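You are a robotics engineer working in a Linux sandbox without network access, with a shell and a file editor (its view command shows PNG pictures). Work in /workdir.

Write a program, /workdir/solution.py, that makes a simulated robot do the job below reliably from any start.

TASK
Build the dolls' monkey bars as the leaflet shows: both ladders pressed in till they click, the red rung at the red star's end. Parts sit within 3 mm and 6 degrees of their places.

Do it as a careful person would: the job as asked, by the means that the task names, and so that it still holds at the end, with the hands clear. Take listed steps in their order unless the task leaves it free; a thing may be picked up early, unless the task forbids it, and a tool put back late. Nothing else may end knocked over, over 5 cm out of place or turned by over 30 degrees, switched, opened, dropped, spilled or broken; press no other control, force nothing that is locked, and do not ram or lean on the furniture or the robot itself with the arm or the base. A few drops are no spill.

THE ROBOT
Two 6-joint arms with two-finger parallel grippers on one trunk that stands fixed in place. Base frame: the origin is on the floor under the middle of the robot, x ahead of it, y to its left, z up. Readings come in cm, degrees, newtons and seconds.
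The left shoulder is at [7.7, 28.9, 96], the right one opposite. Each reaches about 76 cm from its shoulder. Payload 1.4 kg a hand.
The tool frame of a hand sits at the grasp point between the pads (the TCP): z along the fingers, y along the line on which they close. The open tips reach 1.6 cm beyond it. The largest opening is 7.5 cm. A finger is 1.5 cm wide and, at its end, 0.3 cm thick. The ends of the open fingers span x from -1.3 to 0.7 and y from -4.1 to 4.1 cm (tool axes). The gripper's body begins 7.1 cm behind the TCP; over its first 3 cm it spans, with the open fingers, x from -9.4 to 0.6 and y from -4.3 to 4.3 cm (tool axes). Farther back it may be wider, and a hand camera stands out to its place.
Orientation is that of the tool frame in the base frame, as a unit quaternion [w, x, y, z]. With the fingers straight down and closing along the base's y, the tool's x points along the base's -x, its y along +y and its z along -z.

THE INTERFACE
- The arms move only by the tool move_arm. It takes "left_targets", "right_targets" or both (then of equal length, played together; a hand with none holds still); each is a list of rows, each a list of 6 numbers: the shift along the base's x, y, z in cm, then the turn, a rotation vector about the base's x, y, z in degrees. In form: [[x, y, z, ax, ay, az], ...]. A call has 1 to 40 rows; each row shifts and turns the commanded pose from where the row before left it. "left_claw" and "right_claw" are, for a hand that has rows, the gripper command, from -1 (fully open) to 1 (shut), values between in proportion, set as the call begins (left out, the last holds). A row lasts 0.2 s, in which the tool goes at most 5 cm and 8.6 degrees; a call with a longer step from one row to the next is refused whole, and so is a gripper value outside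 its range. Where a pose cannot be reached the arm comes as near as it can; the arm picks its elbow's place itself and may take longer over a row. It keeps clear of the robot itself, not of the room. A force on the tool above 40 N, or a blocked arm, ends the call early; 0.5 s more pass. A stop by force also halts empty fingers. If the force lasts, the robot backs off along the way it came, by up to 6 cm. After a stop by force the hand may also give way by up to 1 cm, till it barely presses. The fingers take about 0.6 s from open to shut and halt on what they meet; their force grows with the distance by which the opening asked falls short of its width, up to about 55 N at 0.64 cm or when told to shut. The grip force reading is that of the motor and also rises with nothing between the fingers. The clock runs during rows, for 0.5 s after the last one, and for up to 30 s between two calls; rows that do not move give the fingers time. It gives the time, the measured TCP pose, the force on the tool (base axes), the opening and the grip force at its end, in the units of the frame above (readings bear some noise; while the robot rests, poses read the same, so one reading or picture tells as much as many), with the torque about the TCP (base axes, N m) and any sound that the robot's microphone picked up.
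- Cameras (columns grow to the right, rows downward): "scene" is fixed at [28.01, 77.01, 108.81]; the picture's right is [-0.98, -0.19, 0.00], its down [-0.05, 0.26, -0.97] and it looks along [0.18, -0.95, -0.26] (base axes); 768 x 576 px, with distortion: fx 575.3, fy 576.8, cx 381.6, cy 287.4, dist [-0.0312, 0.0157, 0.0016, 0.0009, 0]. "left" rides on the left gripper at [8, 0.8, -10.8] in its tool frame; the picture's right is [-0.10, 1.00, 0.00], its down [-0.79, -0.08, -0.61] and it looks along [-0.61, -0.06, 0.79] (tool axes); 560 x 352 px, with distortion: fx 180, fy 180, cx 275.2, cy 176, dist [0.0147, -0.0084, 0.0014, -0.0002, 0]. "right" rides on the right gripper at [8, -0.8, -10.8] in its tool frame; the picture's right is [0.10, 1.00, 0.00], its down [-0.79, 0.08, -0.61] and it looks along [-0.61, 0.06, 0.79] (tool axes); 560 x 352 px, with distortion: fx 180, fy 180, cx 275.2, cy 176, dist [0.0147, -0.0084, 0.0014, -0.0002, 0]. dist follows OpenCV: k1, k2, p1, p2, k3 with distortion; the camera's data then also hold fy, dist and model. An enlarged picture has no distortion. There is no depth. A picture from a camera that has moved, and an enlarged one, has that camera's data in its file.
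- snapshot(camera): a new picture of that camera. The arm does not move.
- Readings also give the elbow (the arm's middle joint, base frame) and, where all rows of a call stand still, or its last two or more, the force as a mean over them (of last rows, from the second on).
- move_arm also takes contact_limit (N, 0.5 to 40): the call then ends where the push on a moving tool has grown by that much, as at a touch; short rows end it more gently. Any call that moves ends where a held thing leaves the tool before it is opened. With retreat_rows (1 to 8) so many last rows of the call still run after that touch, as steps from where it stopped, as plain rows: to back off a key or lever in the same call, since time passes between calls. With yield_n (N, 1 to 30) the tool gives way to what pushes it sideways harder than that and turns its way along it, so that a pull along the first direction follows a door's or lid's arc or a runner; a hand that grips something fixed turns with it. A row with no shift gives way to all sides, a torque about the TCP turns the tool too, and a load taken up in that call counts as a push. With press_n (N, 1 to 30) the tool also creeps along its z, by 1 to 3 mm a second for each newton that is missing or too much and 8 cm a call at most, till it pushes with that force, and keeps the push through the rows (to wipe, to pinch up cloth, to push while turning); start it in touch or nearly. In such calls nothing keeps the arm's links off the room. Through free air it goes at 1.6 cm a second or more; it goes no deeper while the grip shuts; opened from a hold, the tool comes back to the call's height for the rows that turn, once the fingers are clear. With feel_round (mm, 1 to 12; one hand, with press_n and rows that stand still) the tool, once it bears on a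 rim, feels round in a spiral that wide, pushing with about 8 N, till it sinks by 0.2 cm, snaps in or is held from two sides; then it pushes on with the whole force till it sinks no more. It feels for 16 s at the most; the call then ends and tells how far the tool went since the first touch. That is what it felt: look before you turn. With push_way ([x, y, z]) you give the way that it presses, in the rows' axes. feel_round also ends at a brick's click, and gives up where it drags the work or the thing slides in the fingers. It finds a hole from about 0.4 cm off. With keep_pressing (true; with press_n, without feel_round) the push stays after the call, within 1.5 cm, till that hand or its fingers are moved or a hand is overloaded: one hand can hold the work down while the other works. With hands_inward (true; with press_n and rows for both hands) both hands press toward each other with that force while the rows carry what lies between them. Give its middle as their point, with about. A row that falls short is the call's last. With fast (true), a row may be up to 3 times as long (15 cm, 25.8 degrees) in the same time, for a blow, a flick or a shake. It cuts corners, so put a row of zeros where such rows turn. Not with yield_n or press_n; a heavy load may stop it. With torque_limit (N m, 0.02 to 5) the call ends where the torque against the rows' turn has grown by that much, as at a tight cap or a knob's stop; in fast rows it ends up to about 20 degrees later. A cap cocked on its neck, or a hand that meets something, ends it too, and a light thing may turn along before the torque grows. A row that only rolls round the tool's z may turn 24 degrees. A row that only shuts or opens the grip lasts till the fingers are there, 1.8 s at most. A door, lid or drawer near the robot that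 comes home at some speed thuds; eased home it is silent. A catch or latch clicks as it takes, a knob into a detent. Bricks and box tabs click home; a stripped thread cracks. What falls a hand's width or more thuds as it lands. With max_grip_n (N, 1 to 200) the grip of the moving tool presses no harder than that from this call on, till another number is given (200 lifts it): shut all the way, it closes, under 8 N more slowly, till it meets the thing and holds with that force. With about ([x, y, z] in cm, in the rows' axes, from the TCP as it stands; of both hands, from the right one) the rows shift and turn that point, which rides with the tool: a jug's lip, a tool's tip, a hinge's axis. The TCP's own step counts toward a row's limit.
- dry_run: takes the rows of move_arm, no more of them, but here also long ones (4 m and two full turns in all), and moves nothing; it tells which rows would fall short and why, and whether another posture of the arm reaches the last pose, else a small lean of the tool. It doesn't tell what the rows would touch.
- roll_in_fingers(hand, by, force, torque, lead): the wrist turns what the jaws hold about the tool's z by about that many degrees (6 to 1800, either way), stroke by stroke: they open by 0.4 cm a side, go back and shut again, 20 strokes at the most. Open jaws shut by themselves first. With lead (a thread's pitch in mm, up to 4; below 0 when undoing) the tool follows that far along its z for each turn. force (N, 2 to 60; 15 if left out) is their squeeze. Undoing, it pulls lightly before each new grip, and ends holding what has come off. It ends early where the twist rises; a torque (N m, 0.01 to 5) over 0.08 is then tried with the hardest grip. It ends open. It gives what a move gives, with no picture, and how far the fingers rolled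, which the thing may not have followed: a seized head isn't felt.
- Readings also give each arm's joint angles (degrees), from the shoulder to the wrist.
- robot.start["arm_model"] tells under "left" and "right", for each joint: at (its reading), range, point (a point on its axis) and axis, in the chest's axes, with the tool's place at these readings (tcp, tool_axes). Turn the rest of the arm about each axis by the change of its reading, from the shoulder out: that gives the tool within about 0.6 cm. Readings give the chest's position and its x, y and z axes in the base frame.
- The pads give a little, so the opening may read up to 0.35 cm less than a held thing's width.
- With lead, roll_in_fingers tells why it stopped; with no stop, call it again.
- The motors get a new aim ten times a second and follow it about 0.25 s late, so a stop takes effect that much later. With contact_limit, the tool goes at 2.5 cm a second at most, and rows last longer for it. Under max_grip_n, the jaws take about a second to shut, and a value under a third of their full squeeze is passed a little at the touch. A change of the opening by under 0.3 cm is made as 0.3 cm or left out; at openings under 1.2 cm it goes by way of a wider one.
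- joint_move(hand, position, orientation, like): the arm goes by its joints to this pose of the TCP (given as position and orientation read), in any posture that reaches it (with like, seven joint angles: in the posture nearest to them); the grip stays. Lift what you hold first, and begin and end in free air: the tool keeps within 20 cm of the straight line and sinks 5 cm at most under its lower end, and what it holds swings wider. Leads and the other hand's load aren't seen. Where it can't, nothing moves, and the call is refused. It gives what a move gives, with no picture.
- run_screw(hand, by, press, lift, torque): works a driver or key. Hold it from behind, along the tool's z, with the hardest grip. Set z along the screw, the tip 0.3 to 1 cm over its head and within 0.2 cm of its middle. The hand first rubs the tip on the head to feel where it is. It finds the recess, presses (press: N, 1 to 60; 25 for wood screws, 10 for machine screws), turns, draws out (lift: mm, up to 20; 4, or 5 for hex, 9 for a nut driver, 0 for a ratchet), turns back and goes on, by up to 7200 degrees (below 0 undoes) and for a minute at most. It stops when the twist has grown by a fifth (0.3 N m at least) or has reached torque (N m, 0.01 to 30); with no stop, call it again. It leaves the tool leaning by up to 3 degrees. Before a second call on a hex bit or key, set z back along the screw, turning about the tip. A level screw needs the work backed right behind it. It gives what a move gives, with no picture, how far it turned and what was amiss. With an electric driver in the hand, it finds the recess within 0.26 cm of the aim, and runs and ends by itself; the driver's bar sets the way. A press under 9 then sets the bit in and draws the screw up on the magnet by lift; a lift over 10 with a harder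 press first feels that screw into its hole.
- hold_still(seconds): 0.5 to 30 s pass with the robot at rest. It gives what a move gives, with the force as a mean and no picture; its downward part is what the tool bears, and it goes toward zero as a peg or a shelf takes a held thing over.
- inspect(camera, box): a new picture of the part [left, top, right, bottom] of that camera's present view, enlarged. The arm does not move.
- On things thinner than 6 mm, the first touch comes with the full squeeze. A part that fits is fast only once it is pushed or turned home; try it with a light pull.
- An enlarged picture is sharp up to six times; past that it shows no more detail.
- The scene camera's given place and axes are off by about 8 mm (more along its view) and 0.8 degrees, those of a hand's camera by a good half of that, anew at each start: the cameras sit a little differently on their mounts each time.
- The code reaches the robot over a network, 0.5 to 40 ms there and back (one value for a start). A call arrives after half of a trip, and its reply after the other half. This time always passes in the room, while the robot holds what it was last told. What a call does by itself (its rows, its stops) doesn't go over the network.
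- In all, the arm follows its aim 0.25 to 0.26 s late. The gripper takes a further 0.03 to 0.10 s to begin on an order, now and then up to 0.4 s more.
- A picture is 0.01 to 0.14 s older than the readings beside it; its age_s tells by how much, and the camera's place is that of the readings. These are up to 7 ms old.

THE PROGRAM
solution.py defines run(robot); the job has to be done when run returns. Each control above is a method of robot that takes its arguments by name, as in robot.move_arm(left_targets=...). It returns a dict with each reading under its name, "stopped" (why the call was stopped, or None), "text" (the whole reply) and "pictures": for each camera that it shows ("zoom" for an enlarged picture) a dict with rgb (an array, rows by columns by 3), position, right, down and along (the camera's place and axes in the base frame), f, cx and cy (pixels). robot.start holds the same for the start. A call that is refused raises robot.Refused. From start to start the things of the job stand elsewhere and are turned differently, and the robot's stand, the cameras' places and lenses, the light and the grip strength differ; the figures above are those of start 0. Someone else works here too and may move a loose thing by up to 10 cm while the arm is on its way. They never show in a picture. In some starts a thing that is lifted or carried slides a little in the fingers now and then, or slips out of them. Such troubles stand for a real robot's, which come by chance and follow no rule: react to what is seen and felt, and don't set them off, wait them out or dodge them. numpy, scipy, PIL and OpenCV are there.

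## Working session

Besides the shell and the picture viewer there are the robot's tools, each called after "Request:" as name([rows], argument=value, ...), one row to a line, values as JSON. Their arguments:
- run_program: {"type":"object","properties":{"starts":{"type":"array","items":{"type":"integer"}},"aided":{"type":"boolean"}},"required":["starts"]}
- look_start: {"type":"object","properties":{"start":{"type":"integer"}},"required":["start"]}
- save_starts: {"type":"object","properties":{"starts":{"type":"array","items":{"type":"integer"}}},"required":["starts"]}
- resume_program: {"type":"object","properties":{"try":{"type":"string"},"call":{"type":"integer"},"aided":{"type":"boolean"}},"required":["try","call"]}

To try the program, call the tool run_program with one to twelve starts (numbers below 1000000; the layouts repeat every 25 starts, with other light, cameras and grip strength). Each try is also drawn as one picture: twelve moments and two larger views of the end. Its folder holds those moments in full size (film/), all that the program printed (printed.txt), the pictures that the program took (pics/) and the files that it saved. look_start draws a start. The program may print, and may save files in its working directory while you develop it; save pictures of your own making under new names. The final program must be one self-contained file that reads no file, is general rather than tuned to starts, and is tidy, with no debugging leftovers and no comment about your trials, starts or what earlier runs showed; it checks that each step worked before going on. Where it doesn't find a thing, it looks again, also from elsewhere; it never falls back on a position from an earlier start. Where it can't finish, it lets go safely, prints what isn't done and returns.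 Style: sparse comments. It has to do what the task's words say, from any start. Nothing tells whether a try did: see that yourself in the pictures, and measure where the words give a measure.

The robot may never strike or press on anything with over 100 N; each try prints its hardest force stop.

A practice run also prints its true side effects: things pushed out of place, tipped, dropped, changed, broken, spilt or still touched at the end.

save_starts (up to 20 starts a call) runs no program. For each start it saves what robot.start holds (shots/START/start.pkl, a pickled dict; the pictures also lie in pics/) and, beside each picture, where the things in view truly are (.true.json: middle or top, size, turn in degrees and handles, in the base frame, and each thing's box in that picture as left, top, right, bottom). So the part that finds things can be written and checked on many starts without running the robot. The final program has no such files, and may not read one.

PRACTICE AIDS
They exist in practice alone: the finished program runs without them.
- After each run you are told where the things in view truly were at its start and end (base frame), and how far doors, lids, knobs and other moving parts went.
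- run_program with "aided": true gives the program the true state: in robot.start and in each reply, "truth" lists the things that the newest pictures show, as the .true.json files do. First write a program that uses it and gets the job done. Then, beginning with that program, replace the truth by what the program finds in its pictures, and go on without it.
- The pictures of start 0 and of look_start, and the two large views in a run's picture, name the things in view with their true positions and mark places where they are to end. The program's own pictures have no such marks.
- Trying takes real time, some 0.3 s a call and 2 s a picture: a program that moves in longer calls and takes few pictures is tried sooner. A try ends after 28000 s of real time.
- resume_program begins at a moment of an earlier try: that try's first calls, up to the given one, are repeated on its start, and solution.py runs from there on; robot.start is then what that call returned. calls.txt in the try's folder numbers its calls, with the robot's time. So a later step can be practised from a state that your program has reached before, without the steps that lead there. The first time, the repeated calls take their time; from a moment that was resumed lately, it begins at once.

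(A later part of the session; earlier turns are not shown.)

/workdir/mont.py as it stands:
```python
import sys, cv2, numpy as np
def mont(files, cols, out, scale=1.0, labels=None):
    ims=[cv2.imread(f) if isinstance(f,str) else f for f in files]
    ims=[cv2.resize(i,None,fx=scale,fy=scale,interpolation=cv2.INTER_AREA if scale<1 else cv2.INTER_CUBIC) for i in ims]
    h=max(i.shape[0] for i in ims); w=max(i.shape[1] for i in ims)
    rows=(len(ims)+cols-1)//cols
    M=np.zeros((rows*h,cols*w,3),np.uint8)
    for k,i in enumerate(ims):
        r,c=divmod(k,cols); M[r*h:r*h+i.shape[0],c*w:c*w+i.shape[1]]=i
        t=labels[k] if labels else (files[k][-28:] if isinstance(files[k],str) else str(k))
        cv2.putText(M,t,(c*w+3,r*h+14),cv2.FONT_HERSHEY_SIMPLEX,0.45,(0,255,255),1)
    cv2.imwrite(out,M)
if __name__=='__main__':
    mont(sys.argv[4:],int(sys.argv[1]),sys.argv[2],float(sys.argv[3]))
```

View /workdir/runs/032_start83/film.png

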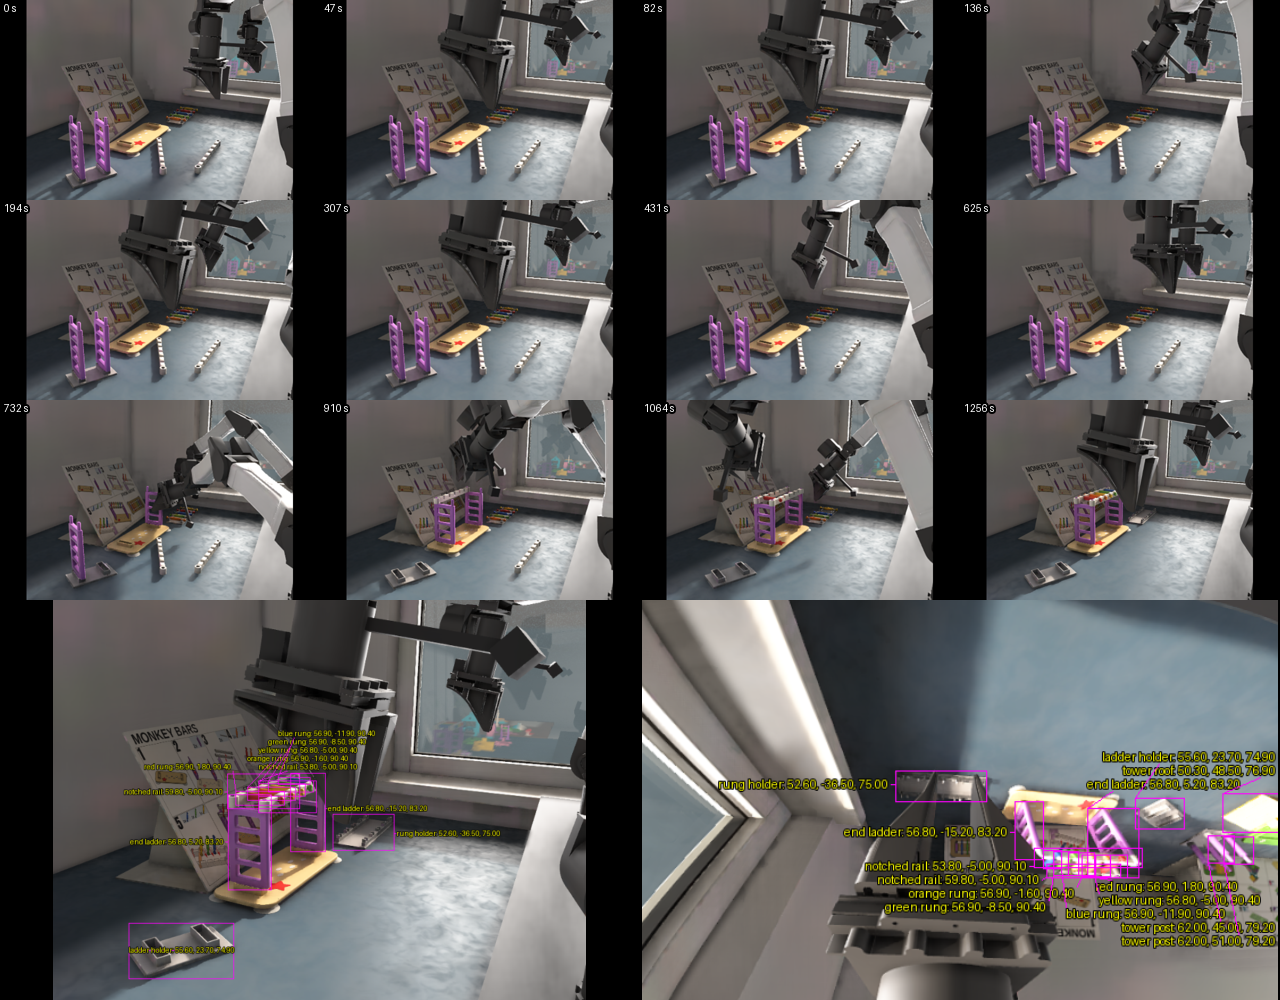

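```bash
cd /workdir; cat lib.py; cat exp/dev.py; cat src/b_shapes.py
```

```text
import glob,pickle,time,sys
for f in sorted(glob.glob('/workdir/src/[a-z]_*.py')): exec(compile(open(f).read(),f,'exec'))
from mont import mont
np.set_printoptions(precision=2,suppress=True,linewidth=190)
TONES=[np.float32(np.linspace(0,1,256)[:,None]*np.ones(3))]
class FakeRobot:
    def __init__(s,n=0): s.start=pickle.load(open(f'/workdir/shots/{n}/start.pkl','rb'))
def load_survey(f):
    d=pickle.load(open(f,'rb'));V=[]
    for v in d['views']:
        w=View(v['pic'],Body(None,v['T'],CAMERA_PLAY));w.cover=v['cover'].astype('f4');V.append(w)
    return d,V
def draw(view,bodies,scale=1,screens=()):
    im=np.ascontiguousarray((view.rgb[...,::-1]*255).astype('u1'))
    im=cv2.resize(im,None,fx=scale,fy=scale,interpolation=cv2.INTER_CUBIC)
    for b in bodies:
        s=contour(b,view,[o for o in (*bodies,*screens) if o is not b],4.)
        if len(s)<3: continue
        e=Edges(b,view,s,.1);at=view.project(apply(b.T,e.local))[0]
        for a,h in zip(at,e.hits()): cv2.circle(im,tuple(np.round(((a+.5)*scale-.5)*8).astype(int)),6,(0,255,0) if h else (0,0,255),-1,cv2.LINE_AA,3)
    return im
def mkviews(L,freedom=None,key='T'):
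    cams={};V=[]
    for v in L:
        if v['pic']['rgb'].ndim<3:
            v['pic']['rgb']=cv2.imdecode(v['pic']['rgb'],1);x=cv2.imdecode(v['cover'],0)/4.;x[x>63]=1e3;v['cover']=x
        c=cams.setdefault(v[key].tobytes(),Body(None,v[key],CAMERA_PLAY if freedom is None else freedom))
        w=View(v['pic'],c,TONES[0]);w.cover=v['cover'].astype('f4');V.append(w)
    return V
def refit(make,P,free,scenes,rounds=(0.4,0.25,0.15,0.1,0.1,0.1)):
    "scenes: list of (bodies to reshape, other bodies, views)"
    P=dict(P)
    for reach in rounds:
        sh=make(**P);ds=[make(**{**P,k:P[k]+.01}) for k in free];n=len(free);H=np.eye(n)/.3**2;g=np.zeros(n)
        for bodies,others,views in scenes:
            for b in bodies: b.shape=sh
            allb=bodies+others;fit(allb,views,(reach,))
            nodes=allb+list(dict.fromkeys(v.camera for v in views));N=6*len(nodes)+n;I=np.zeros((N,N));p=np.zeros(N)
            sl={x:np.arange(6*k,6*k+6)+n for k,x in enumerate(nodes)}
            for x,at in sl.items(): I[np.ix_(at,at)]=x.freedom;p[at]=x.freedom@gap(x.T,x.anchor)
            for b in allb:
              for v in views:
                s=contour(b,v,[o for o in allb if o is not b],4.)
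                if len(s)<3: continue
                e=Edges(b,v,s,reach);w=max(e.reach*.4,e.grain);off,wt,J=e.residuals(w)
                Js=np.array([(J[:,:3]*((d.between(s)-e.local)@b.T[:3,:3].T)).sum(1)/.01 for d in ds]).T if b in bodies else np.zeros((len(s),n))
                car=np.vstack([lever(b.T[:3,3]-v.camera.T[:3,3]),np.eye(6)[3:]]);A=np.hstack([Js,J,-J@car]);at=np.r_[np.arange(n),sl[b],sl[v.camera]]
                wt=wt/(1.5*w)**2;I[np.ix_(at,at)]+=A.T@(A*wt[:,None]);p[at]+=A.T@(off*wt)
            K=I[:n,n:]@np.linalg.inv(I[n:,n:]);H+=I[:n,:n]-K@I[n:,:n];g+=p[:n]-K@p[n:]
        st=np.linalg.solve(H,g)
        for k,x in zip(free,st): P[k]+=x
        print(reach,' '.join(f'{k}={P[k]:.3f}' for k in free),'share',np.array([b.share for s in scenes for b in s[0]]))
    print('sd',np.sqrt(np.diag(np.linalg.inv(H))).round(3).tolist())
    return P
def load_look(f):
    d=pickle.load(open(f,'rb'));V=mkviews(d['views'])
    B=[]
    for n,T in d['bodies']:
        b=Body({'base':BASE,'ladder':LADDER,'rail':RAIL}.get(n) or rung_shape(n.split()[0] if n.split()[0] in HUES else 'warm'),T,FIXED if n=='base' else play(.3,2));b.name=n;B.append(b)
    return B,V

def show_looks(run,ns,cols=3,out='v/a.png',which=None):
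    ims,L=[],[]
    for n in ns:
        B,V=load_look(f'/workdir/runs/{run}/look{n:03d}.pkl')
        for k,v in enumerate(V):
            if which is None or k in which: ims.append(draw(v,B));L.append(f'{n}.{k}')
    mont(ims,cols,out,labels=L)
def show(specs,cols=3,out='v/a.png',scale=1):
    ims,L=[],[]
    for run,name,which in specs:
        f=f'/workdir/runs/{run}/'+(f'look{name:03d}' if isinstance(name,int) else name)+'.pkl'
        B,V=load_look(f);d=pickle.load(open(f,'rb'))
        if d.get('T') is not None: B=B+[Body(LADDER_PAIR if d['pieces']==20 else {'purple':LADDER,'white':RAIL}.get(d['colour']) or rung_shape(d['colour']),d['T'])]
        for k,v in enumerate(V):
            if which is None or k in which: ims.append(draw(v,B,scale));L.append(f'{run[-7:]} {name}.{k}')
    mont(ims,cols,out,labels=L)


import pickle,time,traceback,sys
np.set_printoptions(precision=2,suppress=True,linewidth=190)
N=[0];VIEWS=[]
_wf=widening_fit
def widening_fit(bodies,views,screens):
    VIEWS[:]=views;_wf(bodies,views,screens)
_look=World.look
def look(W,arm,part,*a,**k):
    what=sys._getframe(1).f_code.co_name;place=sys._getframe(1).f_locals.get('place');held=part is arm.load
    before=arm.hold if held else part.T
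    r=_look(W,arm,part,*a,**k);N[0]+=1;bodies=[W.base]+W.known()
    print(f'  {N[0]} {what} {part.name} s{part.share:.2f}/{part.count} d',gap(before,arm.hold if held else part.T),*(['off',part.misfit(place.pose())[:2].ravel()] if what in('aim','check') else []),'cams',*[f'{c.share:.2f}/{c.count}/{apart(c.T,c.anchor)[0]:.1f}' for c in {v.camera:v for v in VIEWS}],'' if r else 'NOT SEEN')
    dump(f'look{N[0]:03d}.pkl',VIEWS,[(getattr(b,'name','base'),b.T) for b in bodies],what=what,part=bodies.index(part) if part in bodies else None)
    return r
World.look=look
def dump(f,views,bodies,**k):
    pickle.dump(dict(views=[dict(pic=dict(rgb=cv2.imencode('.jpg',(v.rgb*255).round().astype('u1'),[1,97])[1],f=v.f,cx=v.centre[0],cy=v.centre[1]),T=v.camera.T,anchor=v.camera.anchor,cover=cv2.imencode('.png',np.minimum(v.cover*4,255).astype('u1'))[1]) for v in views],bodies=bodies,**k),open(f,'wb'))
def noted(f):
    def g(self,*a):
        t=f(self,*a)
        if t: print(f'== t{self.rig.robot.t:.0f} c{self.rig.robot.n}',t.part.name,t.arm.hand,'cost',round(t.cost,1),t.grasp.T[:3,3],'lean',round(angle(t.grasp.T[:3,2],-t.part.T[2,:3])),'w',t.grasp.width,'spin',round(angle(t.twin[:3,2],EZ)),'from',t.part.middle(),'' if t.place else ('stopover',t.goal[:3,3],round(heading(t.goal[:3,0]))))
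        return t
    return g
Job.choose=noted(Job.choose);Job.go_on=noted(Job.go_on)
_push=Arm.push
def push(arm,T,point,force):
    _push(arm,T,point,force)
    if force.any(): print('   push',round(-force[2],1),gap(T,arm.T),arm.force,arm.rig.clicked)
Arm.push=push
_grip=Arm.grip
def grip(arm,o):
    _grip(arm,o)
    if o==0: print('   closed',arm.opening)
Arm.grip=grip
_survey=World.survey
def survey(W):
    _survey(W);print('  base',W.base.T[:3,3],round(heading(W.base.T[:3,0]),1),*[a.offsets for a in W.rig.arms])
World.survey=survey
_search=World.search
M=[0]
def search(W,shape,rests,views,hint=None):
    V=[];cv=W.close_views
    def spy(p):
        L=sys._getframe(1).f_locals
        if 'body' in L and V: print('   tried',L['body'].T[:3,3],round(L['body'].merit(),2),L['body'].count)
        c=cv(p);V.extend(c);return c
    W.close_views=spy;R=_search(W,shape,rests,views,hint);del W.close_views;M[0]+=1;T=R and R[0]
    print('  search',M[0],shape.colour,len(shape.pieces),*([None] if T is None else [T[:3,3],round(heading(T[:3,0])),round(angle(T[:3,2],EZ))]),*(['hue',round(hue_of(*R))] if R and len(shape.pieces)==4 else []))
    dump(f'search{M[0]:03d}.pkl',V[:12],[(getattr(b,'name','base'),b.T) for b in [W.base]+W.known()],T=T,colour=shape.colour,pieces=len(shape.pieces))
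    return R
World.search=search
_find=World.find
def find(W,views=()):
    if views: dump('survey.pkl',views,[('base',W.base.T)])
    _find(W,views)
World.find=find
class Spy:
    def __init__(s,r): s.r,s.start,s.n,s.t,s.Refused=r,r.start,0,0,r.Refused
    def inspect(s,**k): s.n+=1;return s.r.inspect(**k)
    def move_arm(s,**k):
        r=s.r.move_arm(**k);s.n+=1;s.t=r['t']
        odd=[l for l in r['text'].split('\n') if not l.startswith(('t:','left','right','chest','stops so'))]
        if r['stopped'] or odd: print('   !!',s.n,odd)
        return r
import builtins
LOG=[]
def print(*a,**k):
    line=' '.join(map(str,a));open('log.txt','a').write(line+'\n')
    if not line.startswith((' ','==')): LOG.append(line[:160] if 'Traceback' not in line else line[-600:])
def run(robot):
    t=time.time();job=Job(Spy(robot))
    try: job.build();job.finish()
    except Exception: print(traceback.format_exc())
    builtins.print('\n'.join(LOG)[-900:])


# ---------------------------------------------------------------- the kit

TABLE, BASE_TOP, PLATE = 74.0, 75.2, 0.73
SPAN, SOCKET, SEAT = 10.2, 1.17, 0.06
TAB, SHOULDER, PEG_TOP, PEG_X = 1.12, 13.9, 15.9, 3.0
BARS, LADDER_ROWS = (1.7, 4.77, 7.57, 10.37, 13.37), (-3.4, 3.4)
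RAIL_HALF, NOTCH_FLOOR, NOTCH_PITCH, NECK = 0.9, -0.1, 3.4, 0.33
RUNG_HUES = {'red': 0, 'orange': 23, 'yellow': 41, 'green': 97, 'blue': 222}

# Hue, its spread and the least saturation. Red, orange and yellow are all warm, and are told apart by comparison.
HUES = {'purple': (297, 32, 0.22), 'tan': (40, 23, 0.18), 'warm': (24, 38, 0.48), 'green': (100, 32, 0.4),
        'blue': (220, 18, 0.53)}


def hsv(rgb):
    flat = np.ascontiguousarray(rgb, np.float32).reshape(-1, 1, 3)
    return np.moveaxis(cv2.cvtColor(flat, cv2.COLOR_RGB2HSV).reshape(np.shape(rgb)), -1, 0)


def hue_gap(a, b):
    return (a - b + 180) % 360 - 180


def tint(rgb, colour, slack=0):
    """The saturation of colours (0..1, any leading shape) as far as their hue is the named one."""
    (hue, sat, val), (centre, width, _) = hsv(rgb), HUES[colour]
    return ramp(np.abs(hue_gap(hue, centre)) - slack, width * 1.3, width * 0.8) * sat * ramp(val, 0.06, 0.14)


def likeness(rgb, colour):
    """How well colours fit a named colour, from 0 to 1."""
    if colour in HUES:
        return ramp(tint(rgb, colour) / HUES[colour][2], 0.7, 1.15)
    _, sat, val = hsv(rgb)
    if colour == 'dark':
        return ramp(sat, 0.45, 0.3) * ramp(val, 0.5, 0.35)
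    cool = (rgb[..., 2] - rgb[..., 0]) / (val + 0.02)
    return ramp(sat, 0.34, 0.24) * ramp(cool, 0.2, 0.1) * ramp(val, 0.13, 0.24)


def coloured_edge(colour):
    floor, least = 0.03 if colour == 'purple' else 0.15, 0.05 + 0.25 * HUES[colour][2]

    def test(inner, outer):
        a, b = tint(inner, colour, 10), tint(outer, colour, 10)
        return ramp(a, least, least + 0.1) * np.maximum(floor, ramp(b / (a + 1e-3), 0.85, 0.55))

    return test


def white_edge(inner, outer):
    return likeness(inner, 'white') * (0.35 + 0.65 * ramp(inner.sum(-1) - outer.sum(-1), -0.05, 0.1))


def dark_edge(inner, outer):
    return likeness(inner, 'dark') * ramp(outer.sum(-1) - inner.sum(-1), 0.05, 0.3)


def pale_spot(inner, outer):
    return likeness(outer, 'tan') * ramp(inner[..., 2] - outer[..., 2], 0.02, 0.08)


def red_spot(inner, outer):
    return likeness(outer, 'tan') * ramp(outer[..., 1] - inner[..., 1], 0.05, 0.15)


def hollow(inner, outer):
    return ramp((outer.sum(-1) - inner.sum(-1)) / (outer.sum(-1) + 0.1), 0.08, 0.25)


class Shape:
    """A union of convex pieces, with painted or cut loops on its faces and a test for each kind of edge."""

    def __init__(self, colour, pieces, marks=(), test=None, ignored=None, ends=()):
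        self.colour, self.ignored, self.ends = colour, ignored, ends
        clouds = list(pieces) + [loop for loop, _, _ in marks]
        self.points = np.vstack(clouds)
        stops = np.cumsum([len(c) for c in clouds])
        spans = [np.arange(e - len(c), e) for c, e in zip(clouds, stops)]
        self.pieces = spans[:len(pieces)]
        self.tests = [test or coloured_edge(colour)] + [t for _, _, t in marks]
        self.marks = [(s, m[1], k + 1) for k, (s, m) in enumerate(zip(spans[len(pieces):], marks))]
        self.boxes = np.array([[p.min(0), p.max(0)] for p in pieces])
        self.bounds = np.array([self.points.min(0), self.points.max(0)])
        self.middle, self.corners = self.bounds.mean(0), np.array(list(itertools.product(*self.bounds.T)))

    def between(self, samples):
        t = samples[:, 2:3]
        return self.points[samples[:, 0].astype(int)] * (1 - t) + self.points[samples[:, 1].astype(int)] * t


OCTANT = unit(np.array([v for v in itertools.product((0, 0.5, 1), repeat=3) if max(v) == 1]))


def block(x, y, z, radius):
    """Surface points of a box with rounded edges."""
    ends = np.sort(np.array([x, y, z], float))
    return np.vstack([ends[[0, 1, 2], k] + (2 * np.array(k) - 1) * radius * (OCTANT - 1)
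                      for k in itertools.product((0, 1), repeat=3)])


def circle(radius, z=0.0, x=0.0, y=0.0, squash=1.0):
    a = np.linspace(0, 2 * np.pi, 32, endpoint=False)
    return np.column_stack([x + radius * squash * np.cos(a), y + radius * np.sin(a), np.full(len(a), z)])


def lathe(profile, x=0.0, y=0.0):
    return np.vstack([circle(radius, z, x, y) for z, radius in profile])


def base_shape():
    """Origin in the middle of the plate's top, the star toward +y."""
    rim = [(-PLATE, 2.11), (0.06 - PLATE, 2.25), (0.2 - PLATE, 2.31), (-0.2, 2.31), (-0.06, 2.25), (0, 2.11)]
    plate = np.vstack([lathe(rim, x, y) for x in (-3.48, 3.48) for y in (-11.69, 11.69)])
    sockets = [block((-2.82, 2.82), (y - 1, y + 1), (-0.2, SOCKET), 0.12) for y in (-SPAN, SPAN)]
    dots = [(circle(0.79, 0, -0.8 * (-1) ** k, 2.2 * k - 7.01, 0.573), EZ, pale_spot) for k in range(6)]
    a = np.radians(np.add.outer(np.arange(5) * 72, [-4.8, 0, 4.8, 36]).ravel())
    r = np.tile([2.07, 2.13, 2.07, 1.213], 5)
    star = np.column_stack([r * np.cos(a) - 2.99, r * np.sin(a) + 6.22, 0 * a])
    mouth = np.array([[-1, -1, 0], [1, -1, 0], [1, 1, 0], [-1, 1, 0]]) * [2.434, 0.638, 0]
    mouths = [(mouth + [0, y, SOCKET - 0.03], EZ, hollow) for y in (-SPAN, SPAN)]
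    return Shape('tan', [plate] + sockets, dots + [(star, EZ, red_spot)] + mouths)


def ladder_shape(*rows):
    """Origin under the tab, x across the ladder; one ladder at each of these y."""
    thick, wide, inner, sill, pitch, window = (-0.59, 0.59), 3.65, 2.35, 2.32, 2.8, 2.1
    stiles = [block((s * inner, s * wide), thick, (TAB, SHOULDER), 0.19) for s in (-1, 1)]
    lows = [TAB] + [sill + k * pitch + window for k in range(4)]
    highs = [sill + k * pitch for k in range(4)] + [SHOULDER]
    bars = [block((-wide, wide), thick, z, 0.19) for z in zip(lows, highs)]
    pegs = [lathe([(SHOULDER - 0.3, 0.41), (PEG_TOP - 0.17, 0.41), (PEG_TOP, 0.3)], x) for x in (-PEG_X, PEG_X)]
    tab = block((-2.4, 2.4), (-0.6, 0.6), (0, TAB + 0.3), 0.12)

    def ignored(p, height):
        """The windows' round corners, and the tab where a holder may hide it."""
        x, z = np.abs(p[:, 0]), (p[:, 2] - sill) % pitch
        corner = (x > inner - 0.55) & (x < inner + 0.2) & ((z < 0.55) | (z > window - 0.55))
        return corner & (p[:, 2] > sill - 0.2) & (p[:, 2] < SHOULDER - 0.6) | (p[:, 2] < TAB - 0.02) & (height < TABLE + 2)

    return Shape('purple', [piece + [0, y, 0] for y in rows for piece in stiles + bars + pegs + [tab]], ignored=ignored,
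                 ends=[(2, TAB), (2, PEG_TOP - 0.7)])


def rail_shape():
    """Origin in the middle, x along the rail, the notches toward +z."""
    thick, half = (-0.59, 0.59), RAIL_HALF
    pieces = [block((-SPAN, SPAN), thick, (-half, NOTCH_FLOOR), 0.05)]
    for k in range(-3, 3):
        a, b = k * NOTCH_PITCH + 0.4 * (k > -3), (k + 1) * NOTCH_PITCH - 0.4 * (k < 2)
        pieces.append(np.vstack([block((a, b), thick, (-half, half - 0.2), 0.05),
                                 block((a + 0.11, b - 0.11), thick, (0, half), 0.05)]))
    pieces += [lathe([(-half, 0.86), (0.05 - half, 0.91), (half - 0.05, 0.91), (half, 0.86)], x) for x in (-SPAN, SPAN)]
    holes = [(circle(0.51, up * half, x), up * EZ, hollow) for x in (-SPAN, SPAN) for up in (-1, 1)]
    return Shape('white', pieces, holes, white_edge, ends=[(0, -SPAN - 0.5), (0, SPAN + 0.5)])


@functools.lru_cache(maxsize=None)
def rung_shape(colour):
    """Origin in the middle, x along the rung."""
    pieces = [lathe([(-2.25, NECK), (-2, 0.6), (2, 0.6), (2.25, NECK)]), lathe([(-4, NECK), (4, NECK)])]
    pieces += [lathe([(s * 3.74, NECK), (s * 4, 0.61), (s * 4.29, 0.61), (s * 4.5, 0.39)]) for s in (-1, 1)]
    return Shape(colour, [p[:, [2, 0, 1]] for p in pieces], ends=[(0, -4.5), (0, 4.5)])


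# A finger's sections along the tool's z: z, front and back edge in x, inner and outer face beyond the opening.
FINGER = np.array([[1.6, 0.55, -0.55, 0.04, 0.26], [1.5, 0.65, -0.65, 0.01, 0.3], [-1.04, 0.65, -2.78, 0.08, 0.72],
                   [-3.5, 0.65, -4.65, 0.17, 1.69], [-7, 0.65, -9.4, 0.17, 2.5]])


def finger_pieces(opening, sections):
    def corners(side, rows):
        return np.array([[x, side * (opening / 2 + y), z] for z, front, back, inner, outer in rows for x, y in
                         ((front, inner + 0.08), (front - 0.1, inner), (front, outer), (back, inner), (back, outer))])

    return [corners(side, FINGER[a:b]) for side in (-1, 1) for a, b in sections]


def fingertip_shape(opening):
    return Shape('dark', finger_pieces(opening, ((0, 3), (2, 4))), test=dark_edge, ignored=lambda p, _: p[:, 2] < -3.3)


BASE, LADDER, LADDER_PAIR, RAIL = base_shape(), ladder_shape(0), ladder_shape(*LADDER_ROWS), rail_shape()
```

```bash
cd /workdir; cat mont.py; cat > t83.py <<'E'
from lib import *
fs=sorted(glob.glob('runs/032_start83/pics/0[0-6]*_zoom.png'))[:24]
mont([cv2.imread(f) for f in fs],5,'v/a.png',labels=[f[-12:-9] for f in fs])
E
python3 t83.py; cat src/d_arm.py
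```

```text
import sys, cv2, numpy as np
def mont(files, cols, out, scale=1.0, labels=None):
    ims=[cv2.imread(f) if isinstance(f,str) else f for f in files]
    ims=[cv2.resize(i,None,fx=scale,fy=scale,interpolation=cv2.INTER_AREA if scale<1 else cv2.INTER_CUBIC) for i in ims]
    h=max(i.shape[0] for i in ims); w=max(i.shape[1] for i in ims)
    rows=(len(ims)+cols-1)//cols
    M=np.zeros((rows*h,cols*w,3),np.uint8)
    for k,i in enumerate(ims):
        r,c=divmod(k,cols); M[r*h:r*h+i.shape[0],c*w:c*w+i.shape[1]]=i
        t=labels[k] if labels else (files[k][-28:] if isinstance(files[k],str) else str(k))
        cv2.putText(M,t,(c*w+3,r*h+14),cv2.FONT_HERSHEY_SIMPLEX,0.45,(0,255,255),1)
    cv2.imwrite(out,M)
if __name__=='__main__':
    mont(sys.argv[4:],int(sys.argv[1]),sys.argv[2],float(sys.argv[3]))


# ---------------------------------------------------------------- the robot

FRICTION = np.array([0.32, 0.75, 0.4, 0.35, 0.25, 0.28])
SLIP = np.array([0.06, 0.2, 0.15, 0.2, 0.2, 0.2])
STIFFNESS = np.radians([75, 75, 80, 16, 10, 10])
BACKLASH = np.array([0.13, 0, 0, 0, 0.04, 0])
JOINTS = np.arange(6)
FULL_OPENING = 7.5
CAMERA_PLAY = play(0.25, 0.35)
PALM = np.array([(x, y, -8.6, 1.6, 0.5) for x in np.linspace(-8.2, -0.6, 5) for y in (-3.1, 0, 3.1)])
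BALL = np.vstack([OCTANT * signs for signs in itertools.product((-1, 1), repeat=3)])


class Setback(Exception):
    """A step did not work out."""


def camera_pose(picture):
    axes = np.column_stack([picture['right'], picture['down'], picture['along']])
    return pose(picture['position'], Rotation.from_matrix(axes).as_matrix())


def white_balance(rgb):
    """A table of values that takes a strong colour cast out of a hand camera's pictures, judged by the grey hand."""
    grey = rgb[275:330, 220:330].mean((0, 1))
    cast = np.log(grey / grey[1]) - (0.04, 0, -0.05)
    gains, values = np.exp(np.clip(cast, -0.06, 0.06) - cast), np.linspace(0, 1, 256)[:, None]
    return np.float32(gains * values / (1 + (gains ** 6 - 1) * values ** 6) ** (1 / 6))


def placed(T, balls):
    return np.column_stack([apply(T, balls[:, :3]), balls[:, 3:]])


@functools.lru_cache(maxsize=None)
def hand_balls(opening):
    """The hand as balls in the tool frame: centre, radius and the room each needs; the camera's come last."""
    balls = []
    for z in (1.43, 1.0, 0.5, 0, -0.6, -1.3, -2.2, -3.3, -4.6, -6):
        front, back, inner, outer = (np.interp(-z, -FINGER[:, 0], FINGER[:, k]) for k in range(1, 5))
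        r = (outer - inner) / 2
        for x in np.linspace(back + r, front - r, 3 if z > -1 else 4):
            balls += [(x, s * (opening / 2 + inner + r), z, r, 0.1 - 0.08 * min(z, 0)) for s in (-1, 1)]
    balls += list(PALM) + [(-4.4, 0, z, 3.1, 1) for z in (-11, -14, -17)]
    balls += [(x, 0, -12, 0.9, 0.6) for x in (0, 2, 4, 6)] + [(9, y, -11.7, 1.8, 0.6) for y in (-0.8, 0.8)]
    return np.array(balls)


UPPER_ARM_BALLS = np.array([(0, 0, z, 4.5, 2) for z in np.linspace(0, UPPER_ARM, 5)])
FOREARM_BALLS = np.array([(-6 * min(z / 6, 1), 0, z, 4.2, 2) for z in np.linspace(4, FOREARM[1], 5)])
WRIST_BALLS = np.array([(-4, 0, 3, 3.6, 1.2), (-6.5, 0, WRIST, 3.6, 1.2)])


class Arm:
    """One arm, steered in joint space. Its true joints are the motors' readings plus calibrated offsets."""

    def __init__(self, rig, hand):
        start = rig.robot.start
        self.rig, self.hand, self.side = rig, hand, 1 if hand == 'left' else -1
        model = start['arm_model'][hand]
        foot = np.round(start['chest position'], 1) + [*model['point'][0][:2], 0]
        self.kin = self.drive = Kinematics(pose(foot))
        self.sense = np.sign(model['axis'][0][2])
        self.offsets, self.lag = np.zeros(6), np.array([-FRICTION, FRICTION])
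        self.motors = self.command = None
        self.read(start)
        self.lens = start['pictures'][hand]
        self.mount, self.tones = inv(self.T) @ camera_pose(self.lens), white_balance(self.lens['rgb'])
        self.load = self.hold = self.grasp = None
        self.drift = np.eye(4)

    def read(self, reply):
        def value(name):
            return np.array(reply[f'{self.hand}_{name}'])

        rough = (value('joint angles')[[0, 1, 3, 4, 5, 6]] - [0, 0, 0, 0, 90, 0]) * self.sense ** np.array([1, 0, 0, 0, 1, 1])
        tool = pose(value('position'), Rotation.from_quat(np.roll(value('orientation'), -1)).as_matrix())
        weights = 1 / np.repeat([0.01, 0.04], 3)
        A = np.vstack([self.drive.jacobian(rough) * weights[:, None], np.eye(6) / 0.03])
        b = np.r_[gap(self.drive.forward(rough), tool) * weights, np.zeros(6)]
        self.encoders = rough + np.linalg.lstsq(A, b, rcond=None)[0]
        if self.motors is None:
            self.motors = self.command = self.encoders
        pulled = np.where(np.abs(self.command - self.encoders) > 0.1, np.sign(self.command - self.encoders), 0)
        self.motors = np.clip(self.motors - 1e3 * pulled, self.encoders - BACKLASH, self.encoders + BACKLASH)
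        self.opening, self.force = float(value('gripper_width')), value('wrist_force')

    @property
    def q(self):
        return self.motors + self.offsets

    @property
    def T(self):
        return self.kin.forward(self.q)

    def posture(self, T, margin=4.0):
        q = self.kin.inverse(T)
        return q if q is not None and self.slack(q) > margin else None

    def slack(self, q):
        """How far the nearest joint is from its end."""
        return min((q - self.offsets - JOINT_LOW).min(), (JOINT_HIGH - q + self.offsets).min())

    def balls(self, q=None, opening=None):
        shoulder, elbow, pitch, _, tool = self.kin.frames(self.q if q is None else q)
        hand = hand_balls(round(self.opening if opening is None else opening, 1))
        return np.vstack([placed(shoulder, UPPER_ARM_BALLS), placed(elbow, FOREARM_BALLS), placed(pitch, WRIST_BALLS),
                          placed(tool, hand)])

    def laden(self, q=None):
        """The arm's balls with those of the part it holds."""
        q = self.q if q is None else q
        load = [placed(self.kin.forward(q) @ self.hold, self.load.balls)] if self.load else []
        return np.vstack([self.balls(q)] + load)

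    def squared_hold(self):
        """The held part's pose in the hand, turned to lie flat on the pads."""
        return pose(R=rot(np.degrees(np.cross(self.hold[:3, :3] @ self.grasp.T[:3, 1], EY)))) @ self.hold

    def empty(self):
        return self.opening < self.grasp.width - 0.5

    def pieces(self, own_camera):
        """Convex pieces of the arm that hide things from a camera."""
        hand = finger_pieces(self.opening, ((0, 3), (2, 4), (3, 5))) + [block((-9.6, 1), (-4.7, 4.7), (-10.5, -6.7), 0.1)]
        big = [b for b in self.balls()[:-6 if own_camera else None] if b[3] > 1.7]
        return [apply(self.T, p) for p in hand] + [b[:3] + b[3] * BALL for b in big]

    def send(self, commands, speed=3.5, **options):
        """Plays a path of motor commands as rows that start and end gently."""
        dense = [self.command]
        for command in commands:
            dense += list(np.linspace(dense[-1], command, int(np.abs(command - dense[-1]).max() / 2) + 2)[1:])
        poses = [self.drive.forward(q) for q in dense]
        steps = [max(np.array(apart(a, b)) / [speed, 2 * speed]) + 1e-9 for a, b in zip(poses, poses[1:])]
        way = np.r_[0, np.cumsum(steps)]
        count = math.ceil(way[-1]) + (2 if way[-1] > 0.7 else 0)
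        pace = np.minimum(1, np.minimum(np.arange(count) + 1, count - np.arange(count)) * 0.35)
        marks = np.r_[0, np.cumsum(pace)] / pace.sum() * way[-1]
        stations = np.column_stack([np.interp(marks, way, joint) for joint in np.transpose(dense)])
        poses = [self.drive.forward(q) for q in stations]
        rows = [gap(a, b).tolist() for a, b in zip(poses, poses[1:])] + [[0.0] * 6]
        self.command = commands[-1]
        for first in range(0, len(rows), 40):
            stopped = self.rig.move(**{self.hand + '_targets': rows[first:first + 40]}, **options)
            if stopped:
                self.command = self.encoders
                raise Setback(stopped)

    def travel(self, path, speed=3.5):
        lead, self.drift = self.lag[(path[-1] > ([self.q] + path)[-2]).astype(int), JOINTS], np.eye(4)
        self.send([q - self.offsets for q in path[:-1]] + [path[-1] - self.offsets + lead], speed)

    def follow(self, path, speed=1.5, least=SLIP * 0.7):
        """Goes through nearby postures, aiming beyond them by what friction is expected to take."""
        before, last = self.motors, path[-1] - self.q
        way, moving = (last > 0).astype(int), np.abs(last) > least
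        self.send([np.where(moving, q - self.offsets + self.lag[way, JOINTS], self.command) for q in path], speed)
        stuck = np.abs(self.motors - before) < SLIP / 2
        change = 0.6 * (self.command - self.motors - self.lag[way, JOINTS]) + stuck * np.sign(last) * (SLIP + BACKLASH) / 2
        self.lag[way, JOINTS] += moving * change
        self.lag = np.clip(self.lag, [-2 * FRICTION - 0.3, -FRICTION / 2], [FRICTION / 2, 2 * FRICTION + 0.3])

    def line(self, T, speed=1.5):
        start, way = self.T, gap(self.T, T)
        count = math.ceil(max(np.linalg.norm(way[:3]), np.linalg.norm(way[3:]) / 3, 0.1))
        path = [self.q] + [self.posture(moved(start, way * (k + 1) / count), 1.0) for k in range(count)]
        if any(q is None for q in path):
            raise Setback('a straight move is out of reach')
        self.follow(path, speed)

    def settle(self, T, points, leeway, tries=6):
        """Nudges single joints till the tool's points are within leeway (sideways, in height, in turn) of pose T."""
        for _ in range(tries):
            now = self.T
            weights = np.vstack([lever(now[:3, :3] @ p) / np.array(leeway)[[0, 0, 1], None] for p in points]
                                + [np.eye(6)[3:] / leeway[2]])
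            error = weights @ gap(now, T)
            if np.abs(error).max() < 1:
                return
            self.follow([self.q + best_nudge(weights @ self.kin.jacobian(self.q), error)], least=0)

    def push(self, T, point, force):
        """Loads the joints' springs so that a point of the tool, held at pose T, bears on its work with this force."""
        q = self.kin.inverse(T)
        torque = np.degrees(lever(T[:3, :3] @ point) @ self.kin.jacobian(q)).T @ force / 100
        self.send([q - self.offsets + torque / STIFFNESS + FRICTION * np.tanh(torque / 0.2)], 1.5)

    def grip(self, opening):
        self.send([self.command], **{self.hand + '_claw': 1 - 2 * opening / FULL_OPENING})

    def camera(self):
        return Body(None, self.T @ self.mount, CAMERA_PLAY)

    def picture(self, camera, points=None, margin=1.0):
        """An undistorted view, enlarged to these points."""
        size = np.array(self.lens['rgb'].shape[1::-1])
        low, high = np.zeros(2), size
        if points is not None:
            c = apply(inv(camera.T), points)
            depth = np.maximum(c[:, 2:], 2)
            uv = c[:, :2] / depth * self.lens['f'] + [self.lens['cx'], self.lens['cy']]
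            rim = margin * self.lens['f'] / depth
            low, high = np.clip((uv - rim).min(0), 0, size), np.clip((uv + rim).max(0), 0, size)
            half = size / 2 * max(((high - low) / size).max(), 1 / 6)
            middle = np.clip((low + high) / 2, half, size - half)
            low, high = middle - half, middle + half
        reply = self.rig.robot.inspect(camera=self.hand, box=[int(round(v)) for v in (*low, *high)])
        self.rig.listen(reply)
        view = View(reply['pictures']['zoom'], camera, self.tones)
        view.hide([p for arm in self.rig.arms for p in arm.pieces(arm is self)])
        return view

    def looking(self, eye, target, roll=0.0):
        """Tool pose that puts the camera at eye, with the target in the free part of its picture."""
        sight = np.asarray(target, float) - eye
        R = reaching((0, 0, 0), heading(sight), angle(sight, -EZ) - 19)[:3, :3]
        R = rot(unit(sight) * roll) @ R
        return pose(eye - R @ self.mount[:3, 3], R)


def best_nudge(A, error):
    """The joint steps that best take up an error, given that each joint that moves also slips at random."""
    scatter, options = (np.linalg.norm(A, axis=0) * SLIP) ** 2, []
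    for used in list(itertools.product((0, 1), repeat=6))[1:]:
        B = A * used
        step = np.linalg.solve(B.T @ B + 0.3 * np.eye(6), B.T @ error)
        options.append((np.sum((error - B @ step) ** 2) + scatter @ used + 0.3 * step @ step, tuple(step)))
    return np.array(min(options)[1])


class Rig:
    def __init__(self, robot):
        self.robot, self.clicked = robot, False
        self.arms = [Arm(self, hand) for hand in HANDS]

    def other(self, arm):
        return self.arms[arm is self.arms[0]]

    def move(self, **rows):
        try:
            reply = self.robot.move_arm(**rows)
        except self.robot.Refused as refusal:
            return str(refusal)
        for arm in self.arms:
            arm.read(reply)
        self.listen(reply)
        return reply['stopped']

    def listen(self, reply):
        self.clicked |= any(word in str(reply.get('heard')) for word in ('snap', 'click'))
```

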